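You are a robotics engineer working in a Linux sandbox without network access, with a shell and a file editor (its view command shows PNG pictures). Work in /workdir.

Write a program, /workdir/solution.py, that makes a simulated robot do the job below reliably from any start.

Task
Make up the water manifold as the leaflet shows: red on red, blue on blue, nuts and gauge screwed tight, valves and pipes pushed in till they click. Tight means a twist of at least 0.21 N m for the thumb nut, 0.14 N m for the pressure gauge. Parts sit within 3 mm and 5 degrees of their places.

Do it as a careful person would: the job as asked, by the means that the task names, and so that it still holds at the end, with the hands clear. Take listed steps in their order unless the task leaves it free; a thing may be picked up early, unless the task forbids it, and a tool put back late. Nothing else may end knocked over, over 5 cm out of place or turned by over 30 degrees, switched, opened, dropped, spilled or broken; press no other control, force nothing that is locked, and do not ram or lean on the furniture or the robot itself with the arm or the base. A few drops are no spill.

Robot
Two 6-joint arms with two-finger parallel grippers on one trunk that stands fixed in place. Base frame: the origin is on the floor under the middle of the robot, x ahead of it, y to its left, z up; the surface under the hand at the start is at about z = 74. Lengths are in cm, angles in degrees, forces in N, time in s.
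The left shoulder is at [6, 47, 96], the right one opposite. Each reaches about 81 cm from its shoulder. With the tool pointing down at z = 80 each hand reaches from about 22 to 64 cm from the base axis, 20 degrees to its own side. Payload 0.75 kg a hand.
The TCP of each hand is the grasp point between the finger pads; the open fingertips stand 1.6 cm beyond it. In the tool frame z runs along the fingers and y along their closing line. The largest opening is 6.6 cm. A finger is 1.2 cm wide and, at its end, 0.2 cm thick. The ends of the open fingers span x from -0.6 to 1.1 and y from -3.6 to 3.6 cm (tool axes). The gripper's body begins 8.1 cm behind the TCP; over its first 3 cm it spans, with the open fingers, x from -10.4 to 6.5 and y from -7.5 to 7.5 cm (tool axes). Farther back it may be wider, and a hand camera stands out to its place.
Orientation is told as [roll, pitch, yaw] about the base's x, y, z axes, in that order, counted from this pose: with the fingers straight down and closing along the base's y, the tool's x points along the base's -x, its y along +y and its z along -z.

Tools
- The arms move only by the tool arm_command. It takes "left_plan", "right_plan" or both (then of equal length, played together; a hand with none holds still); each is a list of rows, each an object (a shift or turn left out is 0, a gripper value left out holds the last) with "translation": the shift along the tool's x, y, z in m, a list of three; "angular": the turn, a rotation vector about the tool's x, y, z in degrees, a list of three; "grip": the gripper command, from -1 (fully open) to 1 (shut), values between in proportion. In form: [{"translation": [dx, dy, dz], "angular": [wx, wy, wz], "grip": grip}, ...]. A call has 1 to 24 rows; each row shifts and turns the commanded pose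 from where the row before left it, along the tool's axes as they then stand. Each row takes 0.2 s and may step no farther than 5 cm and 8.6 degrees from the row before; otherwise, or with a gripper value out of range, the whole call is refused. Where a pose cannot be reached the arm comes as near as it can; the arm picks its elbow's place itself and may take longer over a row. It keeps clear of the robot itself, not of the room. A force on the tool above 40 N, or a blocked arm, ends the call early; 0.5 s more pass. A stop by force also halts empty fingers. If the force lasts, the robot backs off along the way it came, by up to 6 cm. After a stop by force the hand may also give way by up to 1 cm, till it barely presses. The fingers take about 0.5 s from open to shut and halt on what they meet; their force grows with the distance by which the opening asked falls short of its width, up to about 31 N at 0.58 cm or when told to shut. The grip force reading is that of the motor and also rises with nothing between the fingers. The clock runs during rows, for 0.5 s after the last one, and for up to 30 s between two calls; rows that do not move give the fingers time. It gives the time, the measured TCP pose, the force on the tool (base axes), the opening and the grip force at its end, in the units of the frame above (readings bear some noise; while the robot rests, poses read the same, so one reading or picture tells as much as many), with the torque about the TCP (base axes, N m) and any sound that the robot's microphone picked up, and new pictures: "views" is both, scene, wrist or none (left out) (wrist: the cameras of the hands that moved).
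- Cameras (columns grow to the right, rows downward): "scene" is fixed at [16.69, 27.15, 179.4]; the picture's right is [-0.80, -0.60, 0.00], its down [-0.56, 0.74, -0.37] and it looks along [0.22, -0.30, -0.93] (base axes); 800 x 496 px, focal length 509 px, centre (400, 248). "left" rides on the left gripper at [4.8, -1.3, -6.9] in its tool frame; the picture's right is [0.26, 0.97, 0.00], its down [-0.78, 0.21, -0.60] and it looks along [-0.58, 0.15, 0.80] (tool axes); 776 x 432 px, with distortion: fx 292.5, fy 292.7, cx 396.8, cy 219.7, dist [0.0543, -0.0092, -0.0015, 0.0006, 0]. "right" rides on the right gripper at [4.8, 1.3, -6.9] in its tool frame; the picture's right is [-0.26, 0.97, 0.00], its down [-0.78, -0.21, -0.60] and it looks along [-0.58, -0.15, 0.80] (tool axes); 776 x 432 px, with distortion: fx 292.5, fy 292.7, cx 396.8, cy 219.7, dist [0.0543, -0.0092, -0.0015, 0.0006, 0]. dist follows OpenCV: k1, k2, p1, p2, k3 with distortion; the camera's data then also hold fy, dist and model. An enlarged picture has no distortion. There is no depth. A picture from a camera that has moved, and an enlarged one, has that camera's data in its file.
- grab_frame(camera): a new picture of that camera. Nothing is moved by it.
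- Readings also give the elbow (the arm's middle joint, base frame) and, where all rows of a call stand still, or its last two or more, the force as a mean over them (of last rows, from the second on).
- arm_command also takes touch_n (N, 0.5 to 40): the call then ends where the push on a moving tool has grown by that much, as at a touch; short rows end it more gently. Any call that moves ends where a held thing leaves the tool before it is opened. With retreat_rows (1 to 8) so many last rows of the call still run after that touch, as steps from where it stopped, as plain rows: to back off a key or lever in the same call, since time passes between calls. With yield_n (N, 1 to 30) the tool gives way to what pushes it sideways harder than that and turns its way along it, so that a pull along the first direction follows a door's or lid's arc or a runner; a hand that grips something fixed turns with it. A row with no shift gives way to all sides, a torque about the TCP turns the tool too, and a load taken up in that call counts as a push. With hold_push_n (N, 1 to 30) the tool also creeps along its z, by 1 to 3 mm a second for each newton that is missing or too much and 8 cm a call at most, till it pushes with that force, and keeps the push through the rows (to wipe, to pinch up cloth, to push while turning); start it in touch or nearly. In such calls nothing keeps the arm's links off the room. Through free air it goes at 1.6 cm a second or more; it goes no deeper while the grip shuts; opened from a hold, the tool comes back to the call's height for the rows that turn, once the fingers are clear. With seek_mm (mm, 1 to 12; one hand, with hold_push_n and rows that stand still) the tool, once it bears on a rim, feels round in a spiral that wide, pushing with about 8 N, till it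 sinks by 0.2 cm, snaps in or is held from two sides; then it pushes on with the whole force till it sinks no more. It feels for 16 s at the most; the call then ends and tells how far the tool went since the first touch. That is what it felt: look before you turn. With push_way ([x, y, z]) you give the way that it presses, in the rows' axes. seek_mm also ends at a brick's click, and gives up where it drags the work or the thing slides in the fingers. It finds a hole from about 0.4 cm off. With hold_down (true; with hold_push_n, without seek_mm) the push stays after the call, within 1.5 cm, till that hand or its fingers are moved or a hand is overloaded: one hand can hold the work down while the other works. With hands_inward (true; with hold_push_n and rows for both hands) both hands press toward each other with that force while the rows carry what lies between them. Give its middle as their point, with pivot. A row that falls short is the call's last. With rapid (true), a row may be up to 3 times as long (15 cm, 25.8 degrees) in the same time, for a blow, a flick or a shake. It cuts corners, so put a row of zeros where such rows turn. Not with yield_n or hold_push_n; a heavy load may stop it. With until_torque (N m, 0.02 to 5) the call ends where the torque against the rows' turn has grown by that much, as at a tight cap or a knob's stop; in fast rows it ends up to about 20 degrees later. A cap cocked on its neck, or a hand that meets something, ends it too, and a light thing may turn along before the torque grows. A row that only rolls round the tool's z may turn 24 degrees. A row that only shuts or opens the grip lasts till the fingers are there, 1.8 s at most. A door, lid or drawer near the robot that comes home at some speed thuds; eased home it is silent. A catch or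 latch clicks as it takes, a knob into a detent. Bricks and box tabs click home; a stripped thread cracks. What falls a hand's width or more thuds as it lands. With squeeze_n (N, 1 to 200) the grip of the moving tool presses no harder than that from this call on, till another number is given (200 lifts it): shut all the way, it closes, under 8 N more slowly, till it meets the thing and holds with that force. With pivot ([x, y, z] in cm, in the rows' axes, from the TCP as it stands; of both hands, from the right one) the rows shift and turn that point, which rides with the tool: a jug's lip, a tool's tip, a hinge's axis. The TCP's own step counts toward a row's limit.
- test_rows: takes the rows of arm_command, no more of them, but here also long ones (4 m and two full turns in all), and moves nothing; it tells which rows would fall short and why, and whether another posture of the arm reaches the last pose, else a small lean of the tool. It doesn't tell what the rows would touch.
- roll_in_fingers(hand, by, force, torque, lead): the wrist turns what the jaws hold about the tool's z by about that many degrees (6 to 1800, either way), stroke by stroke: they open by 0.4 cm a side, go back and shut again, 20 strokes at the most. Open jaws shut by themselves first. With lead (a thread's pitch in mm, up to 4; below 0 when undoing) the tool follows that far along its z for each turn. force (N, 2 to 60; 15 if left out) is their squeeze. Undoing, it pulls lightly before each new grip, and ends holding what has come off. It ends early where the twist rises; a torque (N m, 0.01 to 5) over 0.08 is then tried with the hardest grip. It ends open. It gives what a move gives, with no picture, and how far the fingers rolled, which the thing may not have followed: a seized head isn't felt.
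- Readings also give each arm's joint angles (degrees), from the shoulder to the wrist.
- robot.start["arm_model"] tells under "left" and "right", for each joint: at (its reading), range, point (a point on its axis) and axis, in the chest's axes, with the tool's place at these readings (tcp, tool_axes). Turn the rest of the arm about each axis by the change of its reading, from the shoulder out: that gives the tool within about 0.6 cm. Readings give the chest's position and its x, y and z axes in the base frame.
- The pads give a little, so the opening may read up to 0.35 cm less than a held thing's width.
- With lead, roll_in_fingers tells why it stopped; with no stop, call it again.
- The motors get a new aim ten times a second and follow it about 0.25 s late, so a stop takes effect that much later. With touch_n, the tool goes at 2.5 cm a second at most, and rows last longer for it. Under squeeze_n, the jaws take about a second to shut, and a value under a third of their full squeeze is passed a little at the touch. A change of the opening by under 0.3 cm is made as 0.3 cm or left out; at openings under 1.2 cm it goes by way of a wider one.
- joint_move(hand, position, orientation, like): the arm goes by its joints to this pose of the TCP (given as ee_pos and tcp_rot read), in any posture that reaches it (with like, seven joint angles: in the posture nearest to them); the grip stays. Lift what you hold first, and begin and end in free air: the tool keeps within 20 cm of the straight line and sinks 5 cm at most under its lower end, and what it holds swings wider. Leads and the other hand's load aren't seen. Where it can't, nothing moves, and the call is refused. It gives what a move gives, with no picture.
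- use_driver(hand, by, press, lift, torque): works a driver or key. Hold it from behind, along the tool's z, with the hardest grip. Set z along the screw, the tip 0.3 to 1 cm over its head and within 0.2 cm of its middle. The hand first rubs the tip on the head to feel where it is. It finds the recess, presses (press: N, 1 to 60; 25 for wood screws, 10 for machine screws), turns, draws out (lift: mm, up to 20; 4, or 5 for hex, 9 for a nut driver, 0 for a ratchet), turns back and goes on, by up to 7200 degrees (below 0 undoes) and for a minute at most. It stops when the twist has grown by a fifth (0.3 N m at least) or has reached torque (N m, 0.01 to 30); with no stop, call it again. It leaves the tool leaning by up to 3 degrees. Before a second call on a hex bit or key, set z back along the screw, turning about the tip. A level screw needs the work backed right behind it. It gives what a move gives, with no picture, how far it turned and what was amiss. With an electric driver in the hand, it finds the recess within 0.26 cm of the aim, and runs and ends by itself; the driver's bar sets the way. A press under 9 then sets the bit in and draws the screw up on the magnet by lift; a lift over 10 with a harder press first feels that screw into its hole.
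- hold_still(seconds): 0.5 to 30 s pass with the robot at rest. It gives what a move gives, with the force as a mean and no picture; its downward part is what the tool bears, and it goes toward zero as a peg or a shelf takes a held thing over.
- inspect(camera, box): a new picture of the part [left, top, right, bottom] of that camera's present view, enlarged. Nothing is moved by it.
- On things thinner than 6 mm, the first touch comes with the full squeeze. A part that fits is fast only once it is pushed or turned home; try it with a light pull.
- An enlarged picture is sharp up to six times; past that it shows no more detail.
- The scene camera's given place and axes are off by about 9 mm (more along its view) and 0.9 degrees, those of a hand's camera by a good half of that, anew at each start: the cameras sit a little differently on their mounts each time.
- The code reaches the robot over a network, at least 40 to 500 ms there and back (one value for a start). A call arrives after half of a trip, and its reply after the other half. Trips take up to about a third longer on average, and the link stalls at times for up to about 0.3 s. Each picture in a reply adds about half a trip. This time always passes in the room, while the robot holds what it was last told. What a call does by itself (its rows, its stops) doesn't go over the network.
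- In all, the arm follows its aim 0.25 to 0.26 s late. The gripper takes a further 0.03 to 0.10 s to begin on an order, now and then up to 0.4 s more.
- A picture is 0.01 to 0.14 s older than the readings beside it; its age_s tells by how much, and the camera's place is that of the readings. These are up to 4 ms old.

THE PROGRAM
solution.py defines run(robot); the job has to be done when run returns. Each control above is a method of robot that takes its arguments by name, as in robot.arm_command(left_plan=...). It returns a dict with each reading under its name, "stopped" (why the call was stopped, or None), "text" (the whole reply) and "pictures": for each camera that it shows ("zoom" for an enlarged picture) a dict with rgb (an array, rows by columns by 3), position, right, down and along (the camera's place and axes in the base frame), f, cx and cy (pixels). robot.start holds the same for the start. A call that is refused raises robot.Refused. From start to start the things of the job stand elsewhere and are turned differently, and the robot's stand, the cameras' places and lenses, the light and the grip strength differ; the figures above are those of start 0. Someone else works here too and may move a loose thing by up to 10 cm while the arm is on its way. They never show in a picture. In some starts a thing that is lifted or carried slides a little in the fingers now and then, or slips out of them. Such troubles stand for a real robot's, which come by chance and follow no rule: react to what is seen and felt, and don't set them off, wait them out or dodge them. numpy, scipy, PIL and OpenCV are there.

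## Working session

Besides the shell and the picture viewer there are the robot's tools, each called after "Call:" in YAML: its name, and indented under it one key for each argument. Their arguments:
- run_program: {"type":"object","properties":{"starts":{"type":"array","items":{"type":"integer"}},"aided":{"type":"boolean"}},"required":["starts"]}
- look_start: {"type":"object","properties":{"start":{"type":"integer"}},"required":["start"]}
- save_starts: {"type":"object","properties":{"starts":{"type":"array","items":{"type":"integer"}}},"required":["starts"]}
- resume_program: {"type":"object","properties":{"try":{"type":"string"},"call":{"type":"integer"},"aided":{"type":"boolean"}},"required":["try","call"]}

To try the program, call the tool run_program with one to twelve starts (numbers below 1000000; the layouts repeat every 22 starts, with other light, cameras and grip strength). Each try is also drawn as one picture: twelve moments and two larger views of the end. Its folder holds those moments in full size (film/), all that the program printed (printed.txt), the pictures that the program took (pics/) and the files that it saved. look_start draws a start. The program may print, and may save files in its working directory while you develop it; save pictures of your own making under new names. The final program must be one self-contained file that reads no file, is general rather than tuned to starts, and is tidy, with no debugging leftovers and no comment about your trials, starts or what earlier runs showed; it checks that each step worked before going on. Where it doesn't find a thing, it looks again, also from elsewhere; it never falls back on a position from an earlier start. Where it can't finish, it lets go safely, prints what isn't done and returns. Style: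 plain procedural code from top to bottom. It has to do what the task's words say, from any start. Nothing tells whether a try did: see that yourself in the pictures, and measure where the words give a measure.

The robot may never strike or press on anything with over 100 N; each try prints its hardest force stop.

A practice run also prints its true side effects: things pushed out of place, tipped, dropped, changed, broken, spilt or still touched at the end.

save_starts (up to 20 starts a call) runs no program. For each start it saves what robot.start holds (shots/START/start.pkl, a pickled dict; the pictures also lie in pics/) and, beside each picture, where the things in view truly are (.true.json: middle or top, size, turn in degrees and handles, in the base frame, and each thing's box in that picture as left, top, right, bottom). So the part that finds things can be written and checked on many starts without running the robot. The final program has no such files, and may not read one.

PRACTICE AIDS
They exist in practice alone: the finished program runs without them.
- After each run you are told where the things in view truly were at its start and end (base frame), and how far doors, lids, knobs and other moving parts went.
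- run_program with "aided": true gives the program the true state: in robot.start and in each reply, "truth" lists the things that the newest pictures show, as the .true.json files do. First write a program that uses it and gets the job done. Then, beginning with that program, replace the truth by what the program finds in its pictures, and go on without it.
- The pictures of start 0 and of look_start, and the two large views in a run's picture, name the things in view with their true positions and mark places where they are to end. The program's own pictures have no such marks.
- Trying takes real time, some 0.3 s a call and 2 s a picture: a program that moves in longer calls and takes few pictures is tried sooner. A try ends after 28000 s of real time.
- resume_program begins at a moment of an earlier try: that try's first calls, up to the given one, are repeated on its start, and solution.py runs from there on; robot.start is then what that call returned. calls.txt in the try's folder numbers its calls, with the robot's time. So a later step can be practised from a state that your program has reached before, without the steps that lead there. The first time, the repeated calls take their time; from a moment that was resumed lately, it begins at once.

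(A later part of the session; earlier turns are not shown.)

Call:
run_program:
  starts: [33,34,35,36,37,38,39,40,41,44,45,50]
  aided: true

```text
start 33: the program ran to its end; ended at 1131 s after 560 calls; force stops 0; side effects: none; picture: runs/025_start33/film.png
truly, at the start (base frame, cm): manifold backboard middle [49.6, -4.4, 78.3], turned -93.0 degrees; hot header middle [47.7, 37.1, 79.4], turned -4.0 degrees; clamp bar middle [53.9, 25.1, 77.0], turned -4.0 degrees; cold header middle [47.2, -44.0, 79.4], turned 0.0 degrees; clamp bar middle [54.2, -32.5, 77.0], turned 0.0 degrees; shutoff valve middle [32.5, 14.5, 75.1], turned 98.0 degrees; branch pipe middle [34.3, 28.0, 79.3], turned -94.0 degrees; shutoff valve middle [39.8, 20.6, 78.2], turned -94.0 degrees; branch pipe middle [40.8, 27.5, 79.3], turned -94.0 degrees; shutoff valve middle [46.2, 20.1, 78.2], turned -94.0 degrees; branch pipe middle [47.3, 27.1, 79.3], turned -94.0 degrees; thumb nut middle [60.4, 27.2, 77.2], turned -94.0 degrees; shutoff valve middle [33.9, -27.0, 78.2], turned -90.0 degrees; branch pipe middle [34.5, -34.0, 79.3], turned -90.0 degrees; shutoff valve middle [40.4, -27.0, 78.2], turned -90.0 degrees; branch pipe middle [41.0, -34.0, 79.3], turned -90.0 degrees
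truly, at the end (base frame, cm): manifold backboard middle [36.6, -1.6, 78.3], turned -95.0 degrees; hot header middle [31.1, -1.9, 79.0], turned -94.0 degrees; clamp bar middle [37.7, 11.2, 80.8], turned 85.0 degrees; cold header middle [42.1, -2.7, 79.0], turned -95.0 degrees; clamp bar middle [35.5, -14.3, 80.8], turned -95.0 degrees; shutoff valve middle [33.5, 21.3, 78.2], turned -138.0 degrees; branch pipe middle [34.3, 28.0, 79.3], turned -94.0 degrees; shutoff valve middle [39.8, 20.6, 78.2], turned -94.0 degrees; branch pipe middle [40.8, 27.5, 79.3], turned -94.0 degrees; shutoff valve middle [46.2, 20.1, 78.2], turned -94.0 degrees; branch pipe middle [47.3, 27.1, 79.3], turned -94.0 degrees; thumb nut middle [37.6, 11.2, 82.2], turned -51.0 degrees; shutoff valve middle [33.9, -27.0, 78.2], turned -90.0 degrees; branch pipe middle [34.5, -34.0, 79.3], turned -90.0 degrees; shutoff valve middle [40.4, -27.0, 78.2], turned -90.0 degrees; branch pipe middle [41.0, -34.0, 79.3], turned -90.0 degrees
Not done: gauge, red valve, red valve, red valve, blue valve, blue valve, blue valve, red pipe, red pipe, red pipe, blue pipe, blue pipe, blue pipe
cpu 174 9 setbacks: #458 the gauge is not where it was; #485 no way to carry the gauge was found; #500 no way to carry the gauge was found; #510 no way to carry the gauge was found; #520 no way to carry the gauge was found

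start 34: the program ran to its end; ended at 2257 s after 1104 calls; force stops 0; side effects: none; picture: runs/025_start34/film.png
truly, at the start (base frame, cm): manifold backboard middle [50.8, -0.6, 78.3], turned -5.0 degrees; hot header middle [51.6, 49.0, 79.4], turned 7.0 degrees; clamp bar middle [59.9, 38.4, 77.0], turned 7.0 degrees; cold header middle [49.9, -35.4, 79.4], turned -5.0 degrees; clamp bar middle [57.9, -24.5, 77.0], turned -5.0 degrees; shutoff valve middle [40.4, 30.5, 78.2], turned -83.0 degrees; branch pipe middle [40.2, 37.5, 79.3], turned -83.0 degrees; shutoff valve middle [46.9, 31.3, 78.2], turned -83.0 degrees; branch pipe middle [46.6, 38.3, 79.3], turned -83.0 degrees; shutoff valve middle [59.5, 22.4, 75.1], turned -90.0 degrees; branch pipe middle [53.1, 39.1, 79.3], turned -83.0 degrees; thumb nut middle [65.9, 41.6, 77.2], turned -83.0 degrees; shutoff valve middle [38.2, -17.2, 78.2], turned -95.0 degrees; branch pipe middle [38.2, -24.3, 79.3], turned -95.0 degrees; shutoff valve middle [44.7, -17.8, 78.2], turned -95.0 degrees; branch pipe middle [44.7, -24.8, 79.3], turned -95.0 degrees
truly, at the end (base frame, cm): manifold backboard middle [38.9, 4.8, 78.3], turned -96.0 degrees; hot header middle [33.4, 4.7, 79.0], turned -96.0 degrees; clamp bar middle [40.4, 17.5, 80.8], turned 84.0 degrees; cold header middle [44.3, 3.6, 79.0], turned -96.0 degrees; clamp bar middle [37.5, -7.9, 80.8], turned 84.0 degrees; shutoff valve middle [32.5, 2.6, 83.8], turned -99.0 degrees; branch pipe middle [32.5, -3.3, 90.5], turned 96.0 degrees; shutoff valve middle [31.9, -3.2, 83.8], turned -98.0 degrees; branch pipe middle [33.1, 2.5, 90.5], turned -7.0 degrees; shutoff valve middle [33.2, 8.4, 83.8], turned -99.0 degrees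; branch pipe middle [33.8, 8.2, 90.5], turned 171.0 degrees; thumb nut middle [40.3, 17.5, 82.2], turned 2.0 degrees; shutoff valve middle [44.1, 7.2, 83.8], turned -97.0 degrees; branch pipe middle [43.4, -4.4, 90.5], turned 172.0 degrees; shutoff valve middle [43.5, 1.4, 83.8], turned -95.0 degrees; branch pipe middle [44.0, 1.4, 90.5], turned -144.0 degrees
The manifold is made up.
cpu 239 1 setbacks: #151 the blue header is not where it was

start 35: the program ran to its end; ended at 1665 s after 919 calls; force stops 27, the hardest at 49 N; side effects: none; picture: runs/025_start35/film.png
truly, at the start (base frame, cm): manifold backboard middle [51.5, -5.2, 78.3], turned 8.0 degrees; hot header middle [50.4, 43.2, 79.4], turned -1.0 degrees; clamp bar middle [57.2, 31.6, 77.0], turned -1.0 degrees; cold header middle [52.7, -40.7, 79.4], turned 1.0 degrees; clamp bar middle [59.4, -29.0, 77.0], turned 1.0 degrees; shutoff valve middle [39.2, 19.5, 75.1], turned 68.0 degrees; branch pipe middle [37.5, 33.5, 79.3], turned -91.0 degrees; shutoff valve middle [49.7, 18.9, 77.8], turned 130.0 degrees; branch pipe middle [44.0, 33.3, 79.3], turned -91.0 degrees; shutoff valve middle [49.8, 26.2, 78.2], turned -91.0 degrees; branch pipe middle [50.5, 33.2, 79.3], turned -91.0 degrees; thumb nut middle [63.5, 34.0, 77.2], turned -91.0 degrees; shutoff valve middle [39.0, -24.0, 78.2], turned -89.0 degrees; branch pipe middle [39.8, -31.0, 79.3], turned -89.0 degrees; shutoff valve middle [45.5, -23.8, 78.2], turned -89.0 degrees; branch pipe middle [46.3, -30.8, 79.3], turned -89.0 degrees
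truly, at the end (base frame, cm): manifold backboard middle [42.6, 0.1, 78.2], turned 11.0 degrees; hot header middle [53.2, 30.5, 78.6], turned -76.0 degrees; clamp bar middle [57.3, 31.5, 77.0], turned 2.0 degrees; cold header middle [42.3, 5.7, 78.9], turned 11.0 degrees; clamp bar middle [59.4, -29.0, 77.0], turned 1.0 degrees; shutoff valve middle [43.3, 26.3, 78.2], turned -91.0 degrees; branch pipe middle [37.5, 33.5, 79.3], turned -91.0 degrees; shutoff valve middle [37.3, 25.8, 78.2], turned -1.0 degrees; branch pipe middle [44.0, 33.3, 79.3], turned -91.0 degrees; shutoff valve middle [49.7, 26.2, 78.2], turned -91.0 degrees; branch pipe middle [50.4, 33.2, 79.4], turned -103.0 degrees; thumb nut middle [63.5, 34.0, 77.2], turned -91.0 degrees; shutoff valve middle [39.0, -24.0, 78.2], turned -89.0 degrees; branch pipe middle [39.8, -31.0, 79.3], turned -89.0 degrees; shutoff valve middle [45.5, -23.8, 78.2], turned -89.0 degrees; branch pipe middle [46.3, -30.8, 79.3], turned -89.0 degrees
Not done: red header, bar, bar, nut, nut, gauge, red valve, red valve, red valve, blue valve, blue valve, blue valve, red pipe, red pipe, red pipe, bl
cpu 364 13 setbacks: #132 the board is not where it was; #585 the board is not where it was; #590 the arm was stopped on its way; #594 the red header slipped out of the fingers; #654 the red header is not where it was

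start 36: the program ran to its end; ended at 1899 s after 1005 calls; force stops 0; side effects: none; picture: runs/025_start36/film.png
truly, at the start (base frame, cm): manifold backboard middle [47.3, 4.6, 78.3], turned 172.0 degrees; hot header middle [47.6, 40.0, 79.4], turned -6.0 degrees; clamp bar middle [53.4, 27.8, 77.0], turned -6.0 degrees; cold header middle [47.8, -39.9, 79.4], turned 0.0 degrees; clamp bar middle [54.9, -28.5, 77.0], turned 0.0 degrees; shutoff valve middle [32.6, 24.4, 78.2], turned -96.0 degrees; branch pipe middle [34.0, 31.3, 79.3], turned -96.0 degrees; shutoff valve middle [39.1, 23.8, 78.2], turned -96.0 degrees; branch pipe middle [40.4, 30.7, 79.3], turned -96.0 degrees; shutoff valve middle [45.6, 23.1, 78.2], turned -96.0 degrees; branch pipe middle [46.9, 30.0, 79.3], turned -96.0 degrees; thumb nut middle [59.9, 29.6, 77.2], turned -96.0 degrees; shutoff valve middle [34.6, -22.8, 78.2], turned -90.0 degrees; branch pipe middle [35.2, -29.8, 79.3], turned -90.0 degrees; shutoff valve middle [41.1, -22.8, 78.2], turned -90.0 degrees; branch pipe middle [41.7, -29.8, 79.3], turned -90.0 degrees
truly, at the end (base frame, cm): manifold backboard middle [34.0, -0.1, 78.3], turned -102.0 degrees; hot header middle [28.6, 0.5, 79.0], turned -102.0 degrees; clamp bar middle [36.8, 12.5, 80.8], turned 77.0 degrees; cold header middle [39.3, -1.8, 79.0], turned -102.0 degrees; clamp bar middle [31.4, -12.5, 80.8], turned -102.0 degrees; shutoff valve middle [28.8, 4.1, 83.8], turned -104.0 degrees; branch pipe middle [26.9, -7.5, 90.5], turned 3.0 degrees; shutoff valve middle [26.3, -7.3, 83.8], turned -103.0 degrees; branch pipe middle [28.0, -1.7, 90.5], turned -18.0 degrees; shutoff valve middle [27.5, -1.5, 83.8], turned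 -107.0 degrees; branch pipe middle [29.3, 3.9, 90.5], turned 166.0 degrees; thumb nut middle [36.7, 12.5, 82.2], turned 53.0 degrees; shutoff valve middle [37.0, -9.6, 83.8], turned -101.0 degrees; branch pipe middle [37.6, -9.7, 90.5], turned -173.0 degrees; shutoff valve middle [39.4, 1.8, 83.8], turned -101.0 degrees; branch pipe middle [38.8, -4.0, 90.5], turned 166.0 degrees
The manifold is made up.
cpu 220 0 setbacks:

start 37: the program ran to its end; ended at 855 s after 464 calls; force stops 0; side effects: none; picture: runs/025_start37/film.png
truly, at the start (base frame, cm): manifold backboard middle [51.3, 9.8, 78.3], turned 85.0 degrees; hot header middle [51.3, 50.4, 79.4], turned -3.0 degrees; clamp bar middle [57.8, 38.6, 77.0], turned -3.0 degrees; cold header middle [52.2, -29.0, 79.4], turned 0.0 degrees; clamp bar middle [59.2, -17.5, 77.0], turned 0.0 degrees; shutoff valve middle [37.2, 34.0, 78.2], turned -93.0 degrees; branch pipe middle [38.2, 41.0, 79.3], turned -93.0 degrees; shutoff valve middle [43.7, 33.7, 78.2], turned -93.0 degrees; branch pipe middle [44.7, 40.7, 79.3], turned -93.0 degrees; shutoff valve middle [50.2, 33.4, 78.2], turned -93.0 degrees; branch pipe middle [51.1, 40.4, 79.3], turned -93.0 degrees; thumb nut middle [64.2, 40.8, 77.2], turned -93.0 degrees; shutoff valve middle [36.0, -7.6, 77.8], turned -64.0 degrees; branch pipe middle [39.5, -19.0, 79.3], turned -90.0 degrees; shutoff valve middle [45.4, -12.0, 78.2], turned -90.0 degrees; branch pipe middle [46.0, -19.0, 79.3], turned -90.0 degrees
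truly, at the end (base frame, cm): manifold backboard middle [38.6, 9.3, 78.3], turned 88.0 degrees; hot header middle [44.2, 9.8, 79.0], turned 88.0 degrees; clamp bar middle [39.2, 22.1, 80.8], turned 87.0 degrees; cold header middle [33.2, 10.3, 79.0], turned 87.0 degrees; clamp bar middle [38.2, -3.4, 80.8], turned -93.0 degrees; shutoff valve middle [37.2, 34.0, 78.2], turned -93.0 degrees; branch pipe middle [38.2, 41.0, 79.3], turned -93.0 degrees; shutoff valve middle [43.7, 33.7, 78.2], turned -93.0 degrees; branch pipe middle [44.7, 40.7, 79.3], turned -93.0 degrees; shutoff valve middle [50.2, 33.4, 78.2], turned -93.0 degrees; branch pipe middle [51.1, 40.4, 79.3], turned -93.0 degrees; thumb nut middle [82.1, 50.9, 74.8], turned 136.0 degrees; shutoff valve middle [39.5, -12.5, 78.2], turned -1.0 degrees; branch pipe middle [39.5, -19.0, 79.3], turned -90.0 degrees; shutoff valve middle [45.4, -12.0, 78.2], turned -90.0 degrees; branch pipe middle [46.0, -19.0, 79.3], turned -90.0 degrees
Not done: nut, gauge, red valve, red valve, red valve, blue valve, blue valve, blue valve, red pipe, red pipe, red pipe, blue pipe, blue pipe, blue pi
cpu 144 9 setbacks: #363 the nut is not where it was; #389 the fingers missed the nut; #404 no way to carry the nut was found; #414 no way to carry the nut was found; #424 no way to carry the nut was found

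start 38: the program ran to its end; ended at 2038 s after 988 calls; force stops 0; side effects: none; picture: runs/025_start38/film.png
truly, at the start (base frame, cm): manifold backboard middle [48.4, 6.6, 78.3], turned -91.0 degrees; hot header middle [48.0, 46.2, 79.4], turned -1.0 degrees; clamp bar middle [54.9, 34.6, 77.0], turned -1.0 degrees; cold header middle [47.2, -34.0, 79.4], turned 0.0 degrees; clamp bar middle [54.2, -22.5, 77.0], turned 0.0 degrees; shutoff valve middle [34.5, 29.3, 78.2], turned -91.0 degrees; branch pipe middle [35.2, 36.3, 79.3], turned -91.0 degrees; shutoff valve middle [41.0, 29.3, 78.2], turned -91.0 degrees; branch pipe middle [41.7, 36.3, 79.3], turned -91.0 degrees; shutoff valve middle [47.5, 29.2, 78.2], turned -91.0 degrees; branch pipe middle [48.2, 36.2, 79.3], turned -91.0 degrees; thumb nut middle [61.2, 37.1, 77.2], turned -91.0 degrees; shutoff valve middle [33.0, -10.3, 75.1], turned 112.0 degrees; branch pipe middle [34.5, -24.0, 79.3], turned -90.0 degrees; shutoff valve middle [40.4, -17.0, 78.2], turned -90.0 degrees; branch pipe middle [41.0, -24.0, 79.3], turned -90.0 degrees
truly, at the end (base frame, cm): manifold backboard middle [37.3, 6.1, 78.3], turned -106.0 degrees; hot header middle [31.9, 6.9, 79.0], turned -106.0 degrees; clamp bar middle [40.9, 18.3, 80.8], turned 74.0 degrees; cold header middle [42.4, 3.9, 79.0], turned -106.0 degrees; clamp bar middle [33.7, -6.1, 80.8], turned 74.0 degrees; shutoff valve middle [30.7, 4.9, 83.8], turned -109.0 degrees; branch pipe middle [29.6, -0.7, 90.5], turned -4.0 degrees; shutoff valve middle [29.1, -0.6, 83.8], turned -109.0 degrees; branch pipe middle [31.3, 4.7, 90.5], turned 162.0 degrees; shutoff valve middle [32.3, 10.5, 83.8], turned -108.0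 degrees; branch pipe middle [33.0, 10.3, 90.5], turned 163.0 degrees; thumb nut middle [40.9, 18.4, 82.2], turned -44.0 degrees; shutoff valve middle [42.8, 7.6, 83.8], turned -107.0 degrees; branch pipe middle [40.2, -3.7, 90.5], turned -150.0 degrees; shutoff valve middle [39.6, -3.6, 83.8], turned -106.0 degrees; branch pipe middle [41.8, 1.8, 90.5], turned -105.0 degrees
The manifold is made up.
cpu 231 1 setbacks: #612 the blue valve is not where it was

start 39: the program ran to its end; ended at 2083 s after 1171 calls; force stops 0; side effects: none; picture: runs/025_start39/film.png
truly, at the start (base frame, cm): manifold backboard middle [48.8, 10.8, 78.3], turned -93.0 degrees; hot header middle [46.0, 52.4, 79.4], turned -3.0 degrees; clamp bar middle [52.4, 40.5, 77.0], turned -3.0 degrees; cold header middle [46.2, -30.3, 79.4], turned -3.0 degrees; clamp bar middle [53.8, -19.2, 77.0], turned -3.0 degrees; shutoff valve middle [31.8, 36.1, 78.2], turned -93.0 degrees; branch pipe middle [32.8, 43.1, 79.3], turned -93.0 degrees; shutoff valve middle [38.3, 35.8, 78.2], turned -93.0 degrees; branch pipe middle [39.3, 42.7, 79.3], turned -93.0 degrees; shutoff valve middle [44.8, 35.4, 78.2], turned -93.0 degrees; branch pipe middle [45.7, 42.4, 79.3], turned -93.0 degrees; thumb nut middle [58.8, 42.7, 77.2], turned -93.0 degrees; shutoff valve middle [28.3, -3.1, 75.1], turned 169.0 degrees; branch pipe middle [34.0, -19.6, 79.3], turned -93.0 degrees; shutoff valve middle [40.3, -12.9, 78.2], turned -93.0 degrees; branch pipe middle [40.5, -20.0, 79.3], turned -93.0 degrees
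truly, at the end (base frame, cm): manifold backboard middle [34.7, 11.3, 78.3], turned -105.0 degrees; hot header middle [29.2, 12.0, 79.0], turned -105.0 degrees; clamp bar middle [38.1, 23.6, 80.8], turned 75.0 degrees; cold header middle [39.9, 9.2, 79.0], turned -105.0 degrees; clamp bar middle [31.5, -1.0, 80.8], turned -105.0 degrees; shutoff valve middle [26.6, 4.4, 83.8], turned -106.0 degrees; branch pipe middle [27.2, 4.2, 90.5], turned -86.0 degrees; shutoff valve middle [28.1, 10.0, 83.8], turned -106.0 degrees; branch pipe middle [28.7, 9.8, 90.5], turned 179.0 degrees; shutoff valve middle [29.6, 15.6, 83.8], turned -109.0 degrees; branch pipe middle [30.2, 15.3, 90.5], turned 162.0 degrees; thumb nut middle [31.4, -1.1, 82.2], turned 148.0 degrees; shutoff valve middle [38.7, 7.3, 83.8], turned -105.0 degrees; branch pipe middle [39.4, 7.1, 90.5], turned 76.0 degrees; shutoff valve middle [40.2, 12.8, 83.8], turned -105.0 degrees; branch pipe middle [37.9, 1.5, 90.5], turned -29.0 degrees
The manifold is made up.
cpu 257 3 setbacks: #244 the nut is not where it was; #296 the nut is not where it was; #724 the blue valve is not seen in the hand

start 40: the program ran to its end; ended at 2193 s after 1203 calls; force stops 6, the hardest at 40 N; side effects: none; picture: runs/025_start40/film.png
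truly, at the start (base frame, cm): manifold backboard middle [57.0, -0.5, 78.3], turned -87.0 degrees; hot header middle [49.5, 43.0, 79.4], turned 3.0 degrees; clamp bar middle [57.1, 31.9, 77.0], turned 3.0 degrees; cold header middle [51.7, -39.7, 79.4], turned 2.0 degrees; clamp bar middle [58.3, -27.9, 77.0], turned 2.0 degrees; shutoff valve middle [37.0, 25.4, 78.2], turned -87.0 degrees; branch pipe middle [37.3, 32.4, 79.3], turned -87.0 degrees; shutoff valve middle [43.5, 25.7, 78.2], turned -87.0 degrees; branch pipe middle [43.8, 32.7, 79.3], turned -87.0 degrees; shutoff valve middle [50.0, 26.0, 78.2], turned -87.0 degrees; branch pipe middle [50.3, 33.0, 79.3], turned -87.0 degrees; thumb nut middle [63.2, 34.7, 77.2], turned -87.0 degrees; shutoff valve middle [35.5, -16.8, 77.8], turned -92.0 degrees; branch pipe middle [38.6, -30.1, 79.3], turned -88.0 degrees; shutoff valve middle [44.3, -22.9, 78.2], turned -88.0 degrees; branch pipe middle [45.1, -29.9, 79.3], turned -88.0 degrees
truly, at the end (base frame, cm): manifold backboard middle [38.9, 1.4, 78.3], turned -102.0 degrees; hot header middle [33.4, 1.9, 79.0], turned -102.0 degrees; clamp bar middle [41.7, 13.9, 80.8], turned 78.0 degrees; cold header middle [44.1, -0.5, 79.0], turned -102.0 degrees; clamp bar middle [36.2, -11.1, 80.8], turned 78.0 degrees; shutoff valve middle [32.3, -0.1, 83.8], turned -103.0 degrees; branch pipe middle [31.8, -6.1, 90.5], turned 4.0 degrees; shutoff valve middle [33.6, 5.5, 83.8], turned -105.0 degrees; branch pipe middle [32.8, -0.2, 90.5], turned 6.0 degrees; shutoff valve middle [31.1, -5.8, 83.8], turned -104.0 degrees; branch pipe middle [34.1, 5.4, 90.5], turned -16.0 degrees; thumb nut middle [41.6, 13.9, 82.2], turned -85.0 degrees; shutoff valve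 middle [43.1, -2.4, 83.8], turned -104.0 degrees; branch pipe middle [42.4, -8.3, 90.5], turned 167.0 degrees; shutoff valve middle [41.9, -8.1, 83.8], turned -105.0 degrees; branch pipe middle [43.7, -2.5, 90.5], turned -44.0 degrees
The manifold is made up.
cpu 270 3 setbacks: #195 the bar slipped out of the fingers; #292 the nut is not where it was; #706 the blue valve is not where it was

start 41: the program ran to its end; ended at 359 s after 142 calls; force stops 0; side effects: none; picture: runs/025_start41/film.png
truly, at the start (base frame, cm): manifold backboard middle [55.4, -0.4, 78.3], turned -175.0 degrees; hot header middle [55.8, 48.4, 79.4], turned 7.0 degrees; clamp bar middle [64.2, 37.8, 77.0], turned 7.0 degrees; cold header middle [54.8, -33.6, 79.4], turned -1.0 degrees; clamp bar middle [62.0, -22.2, 77.0], turned -1.0 degrees; shutoff valve middle [45.3, 24.4, 77.8], turned -53.0 degrees; shutoff valve middle [51.2, 30.7, 78.2], turned -83.0 degrees; branch pipe middle [50.9, 37.7, 79.3], turned -83.0 degrees; shutoff valve middle [66.3, 24.1, 75.1], turned 91.0 degrees; branch pipe middle [57.3, 38.5, 79.3], turned -83.0 degrees; thumb nut middle [70.1, 41.1, 77.2], turned -83.0 degrees; shutoff valve middle [41.7, -16.5, 78.2], turned -91.0 degrees; branch pipe middle [42.2, -23.5, 79.3], turned -91.0 degrees; shutoff valve middle [48.2, -16.5, 78.2], turned -91.0 degrees; branch pipe middle [48.7, -23.5, 79.3], turned -91.0 degrees; shutoff valve middle [54.7, -16.6, 78.2], turned -91.0 degrees
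truly, at the end (base frame, cm): manifold backboard middle [55.4, -0.4, 78.3], turned -175.0 degrees; hot header middle [55.8, 48.4, 79.4], turned 7.0 degrees; clamp bar middle [64.2, 37.8, 77.0], turned 7.0 degrees; cold header middle [54.8, -33.6, 79.4], turned -1.0 degrees; clamp bar middle [62.0, -22.2, 77.0], turned -1.0 degrees; shutoff valve middle [45.3, 29.4, 78.2], turned 7.0 degrees; branch pipe middle [44.4, 36.9, 79.3], turned -83.0 degrees; shutoff valve middle [51.2, 30.7, 78.2], turned -83.0 degrees; branch pipe middle [50.9, 37.7, 79.3], turned -83.0 degrees; shutoff valve middle [66.3, 24.1, 75.1], turned 91.0 degrees; branch pipe middle [57.3, 38.5, 79.3], turned -83.0 degrees; thumb nut middle [70.1, 41.1, 77.2], turned -83.0 degrees; shutoff valve middle [41.7, -16.5, 78.2], turned -91.0 degrees; branch pipe middle [42.2, -23.5, 79.3], turned -91.0 degrees; shutoff valve middle [48.2, -16.5, 78.2], turned -91.0 degrees; branch pipe middle [48.7, -23.5, 79.3], turned -91.0 degrees
Not done: red header, blue header, bar, bar, nut, nut, gauge, red valve, red valve, red valve, blue valve, blue valve, blue valve, red pipe, red pipe,
cpu 264 9 setbacks: #57 the red valve is in the way of the board; #72 the red valve is in the way of the board; #82 the red valve is in the way of the board; #92 the red valve is in the way of the board; #102 the red valve is in the way of the board

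start 44: the program ran to its end; ended at 2076 s after 1105 calls; force stops 0; side effects: none; picture: runs/025_start44/film.png
truly, at the start (base frame, cm): manifold backboard middle [40.3, -0.4, 78.3], turned -89.0 degrees; hot header middle [46.8, 38.2, 79.4], turned 1.0 degrees; clamp bar middle [54.1, 26.9, 77.0], turned 1.0 degrees; cold header middle [45.3, -44.5, 79.4], turned -3.0 degrees; clamp bar middle [52.8, -33.3, 77.0], turned -3.0 degrees; shutoff valve middle [34.0, 20.9, 78.2], turned -89.0 degrees; branch pipe middle [34.4, 27.9, 79.3], turned -89.0 degrees; shutoff valve middle [40.5, 21.1, 78.2], turned -89.0 degrees; branch pipe middle [40.9, 28.1, 79.3], turned -89.0 degrees; shutoff valve middle [47.0, 21.2, 78.2], turned -89.0 degrees; branch pipe middle [47.4, 28.2, 79.3], turned -89.0 degrees; thumb nut middle [60.4, 29.6, 77.2], turned -89.0 degrees; shutoff valve middle [32.8, -26.9, 78.2], turned -93.0 degrees; branch pipe middle [33.1, -33.9, 79.3], turned -93.0 degrees; shutoff valve middle [39.3, -27.2, 78.2], turned -93.0 degrees; branch pipe middle [39.6, -34.2, 79.3], turned -93.0 degrees
truly, at the end (base frame, cm): manifold backboard middle [35.6, -3.0, 78.3], turned -104.0 degrees; hot header middle [30.2, -2.3, 79.0], turned -104.0 degrees; clamp bar middle [38.7, 9.5, 80.8], turned 76.0 degrees; cold header middle [40.8, -4.9, 79.0], turned -103.0 degrees; clamp bar middle [32.7, -15.4, 80.8], turned -104.0 degrees; shutoff valve middle [29.1, -4.4, 83.8], turned -103.0 degrees; branch pipe middle [29.7, -4.6, 90.5], turned 106.0 degrees; shutoff valve middle [27.7, -10.0, 83.8], turned -103.0 degrees; branch pipe middle [28.3, -10.2, 90.5], turned -90.0 degrees; shutoff valve middle [30.4, 1.3, 83.8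], turned -103.0 degrees; branch pipe middle [30.9, 1.1, 90.5], turned -11.0 degrees; thumb nut middle [38.6, 9.5, 82.2], turned 147.0 degrees; shutoff valve middle [38.4, -12.6, 83.8], turned -101.0 degrees; branch pipe middle [40.3, -7.0, 90.5], turned 163.0 degrees; shutoff valve middle [39.7, -6.9, 83.8], turned -106.0 degrees; branch pipe middle [39.0, -12.7, 90.5], turned 172.0 degrees
The manifold is made up.
cpu 246 5 setbacks: #697 the red valve is not home; #843 the blue pipe is not where it was; #861 the blue pipe is not where it was; #950 the red pipe is not where it was; #1044 the red pipe is not where it was

start 45: the program ran to its end; ended at 786 s after 371 calls; force stops 1, the hardest at 48 N; side effects: none; picture: runs/025_start45/film.png
truly, at the start (base frame, cm): manifold backboard middle [43.9, 8.6, 78.3], turned 0.0 degrees; hot header middle [47.8, 46.5, 79.4], turned -1.0 degrees; clamp bar middle [54.7, 34.9, 77.0], turned -1.0 degrees; cold header middle [47.2, -34.0, 79.4], turned 0.0 degrees; clamp bar middle [54.2, -22.5, 77.0], turned 0.0 degrees; shutoff valve middle [34.3, 29.6, 78.2], turned -91.0 degrees; branch pipe middle [35.0, 36.6, 79.3], turned -91.0 degrees; shutoff valve middle [50.2, 24.2, 75.2], turned 75.0 degrees; branch pipe middle [41.5, 36.5, 79.3], turned -91.0 degrees; shutoff valve middle [34.9, 24.2, 75.1], turned 95.0 degrees; branch pipe middle [48.0, 36.5, 79.3], turned -91.0 degrees; thumb nut middle [61.0, 37.3, 77.2], turned -91.0 degrees; shutoff valve middle [41.3, -10.1, 75.1], turned 73.0 degrees; branch pipe middle [34.5, -24.0, 79.3], turned -90.0 degrees; shutoff valve middle [30.7, -11.8, 75.2], turned -100.0 degrees; branch pipe middle [41.0, -24.0, 79.3], turned -90.0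 degrees
truly, at the end (base frame, cm): manifold backboard middle [43.9, 8.6, 78.3], turned 0.0 degrees; hot header middle [47.8, 46.5, 79.4], turned -1.0 degrees; clamp bar middle [54.7, 34.9, 77.0], turned -1.0 degrees; cold header middle [47.2, -34.0, 79.4], turned 0.0 degrees; clamp bar middle [54.2, -22.5, 77.0], turned 0.0 degrees; shutoff valve middle [34.3, 29.6, 78.2], turned -91.0 degrees; branch pipe middle [35.0, 36.6, 79.3], turned -91.0 degrees; shutoff valve middle [47.4, 29.5, 78.2], turned -91.0 degrees; branch pipe middle [41.5, 36.5, 79.3], turned -91.0 degrees; shutoff valve middle [40.9, 29.6, 78.2], turned -89.0 degrees; branch pipe middle [48.0, 36.5, 79.3], turned -91.0 degrees; thumb nut middle [61.0, 37.3, 77.2], turned -91.0 degrees; shutoff valve middle [48.1, -17.1, 78.2], turned 90.0 degrees; branch pipe middle [34.5, -24.1, 79.3], turned -90.0 degrees; shutoff valve middle [35.0, -16.6, 78.2], turned 137.0 degrees; branch pipe middle [41.0, -24.1, 79.3], turned -90.0 degrees
Not done: red header, blue header, bar, bar, nut, nut, gauge, red valve, red valve, red valve, blue valve, blue valve, blue valve, red pipe, red pipe,
cpu 412 9 setbacks: #45 the fingers did not get round the blue valve; #296 the blue valve is in the way of the board; #311 the blue valve is in the way of the board; #321 the blue valve is in the way of the board; #331 the blue valve is in the way of the board

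start 50: the program ran to its end; ended at 4410 s after 1583 calls; force stops 0; side effects: mf blue valve0 is still touched; picture: runs/025_start50/film.png
truly, at the start (base frame, cm): manifold backboard middle [50.0, 8.2, 78.3], turned -163.0 degrees; hot header middle [52.3, 52.9, 79.4], turned 0.0 degrees; clamp bar middle [59.4, 41.4, 77.0], turned 0.0 degrees; cold header middle [50.8, -30.9, 79.4], turned -1.0 degrees; clamp bar middle [58.0, -19.6, 77.0], turned -1.0 degrees; shutoff valve middle [56.7, 28.0, 75.1], turned -91.0 degrees; branch pipe middle [39.7, 42.8, 79.3], turned -90.0 degrees; shutoff valve middle [40.7, 28.6, 75.1], turned 122.0 degrees; branch pipe middle [46.2, 42.9, 79.3], turned -90.0 degrees; shutoff valve middle [52.1, 35.9, 78.2], turned -90.0 degrees; branch pipe middle [52.7, 42.9, 79.3], turned -90.0 degrees; thumb nut middle [65.7, 44.0, 77.2], turned -90.0 degrees; shutoff valve middle [37.9, -13.6, 78.2], turned -91.0 degrees; branch pipe middle [38.3, -20.6, 79.3], turned -91.0 degrees; shutoff valve middle [44.4, -13.8, 78.2], turned -91.0 degrees; branch pipe middle [44.8, -20.8, 79.3], turned -91.0 degrees
truly, at the end (base frame, cm): manifold backboard middle [39.0, 8.4, 78.3], turned -98.0 degrees; hot header middle [33.5, 8.5, 79.0], turned -98.0 degrees; clamp bar middle [40.9, 21.0, 80.8], turned -98.0 degrees; cold header middle [44.4, 6.9, 79.0], turned -98.0 degrees; clamp bar middle [37.2, -4.3, 80.8], turned -99.0 degrees; shutoff valve middle [32.7, 6.4, 83.8], turned -101.0 degrees; branch pipe middle [39.7, 42.8, 79.3], turned -90.0 degrees; shutoff valve middle [33.5, 12.1, 83.8], turned -98.0 degrees; branch pipe middle [46.2, 42.9, 79.3], turned -90.0 degrees; shutoff valve middle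 [31.8, 0.6, 83.8], turned -98.0 degrees; branch pipe middle [52.7, 42.9, 79.3], turned -90.0 degrees; thumb nut middle [40.9, 21.0, 82.2], turned -29.0 degrees; branch pipe middle [38.3, -20.6, 79.3], turned -91.0 degrees; shutoff valve middle [43.5, 4.8, 83.8], turned -99.0 degrees; branch pipe middle [44.8, -20.8, 79.3], turned -91.0 degrees; shutoff valve middle [42.7, -0.9, 83.8], turned -97.0 degrees
Not done: blue valve, red pipe, red pipe, red pipe, blue pipe, blue pipe, blue pipe
cpu 1881 20 setbacks: #564 the blue tray is not where it was; #569 the blue tray is not where it was; #604 the gauge is not where it was; #670 the gauge is not where it was; #895 the red valve slipped out of the fingers
```

```bash
cd /workdir && ls src dev runs | head -120 && wc -l src/*.py
```

```text
dev:
P.json
aid.py
ba.py
build.sh
c1.py
c2.py
e10.py
e11.py
e12.py
e13.py
e14.py
e8.py
e9.py
ed.py
lib.py
lib2.py
m1.py
m2.py
m3.py
m4.py
m5.py
m6.py
m7.py
m8.py
mont.py
n1.py
pshapes.py
rl.py
t0.py
t1.py
t2.py
t3.py
tl.py
vm.sh
w0.py
wrap.py
x0.py
x_body.py
x_res.py
z1.py
z2.py
z3.py

runs:
002_start0
003_start11
004_start0
005_start0
005_start22
006_start0
007_start0
008_start0
009_start0
010_start0
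011_start0
012_start0
013_start0
014_start0
015_start0
016_start0
017_start0
018_start0
019_start0
020_start23
020_start24
020_start25
020_start26
020_start27
020_start28
020_start29
020_start30
020_start31
020_start32
021_start29
021_start30
022_start23
022_start25
022_start26
022_start28
022_start29
022_start30
022_start32
023_start0
024_start30
025_start33
025_start34
025_start35
025_start36
025_start37
025_start38
025_start39
025_start40
025_start41
025_start44
025_start45
025_start50

src:
a_geom.py
b_arm_model.py
c_rays.py
d_parts.py
e_fit.py
g_room.py
h_hands.py
i_plan.py
j_skills.py
k_find.py
l_board.py
m_main.py
    89 src/a_geom.py
    52 src/b_arm_model.py
   121 src/c_rays.py
   185 src/d_parts.py
   217 src/e_fit.py
    98 src/g_room.py
   352 src/h_hands.py
   287 src/i_plan.py
   415 src/j_skills.py
   290 src/k_find.py
   172 src/l_board.py
   110 src/m_main.py
  2388 total
```

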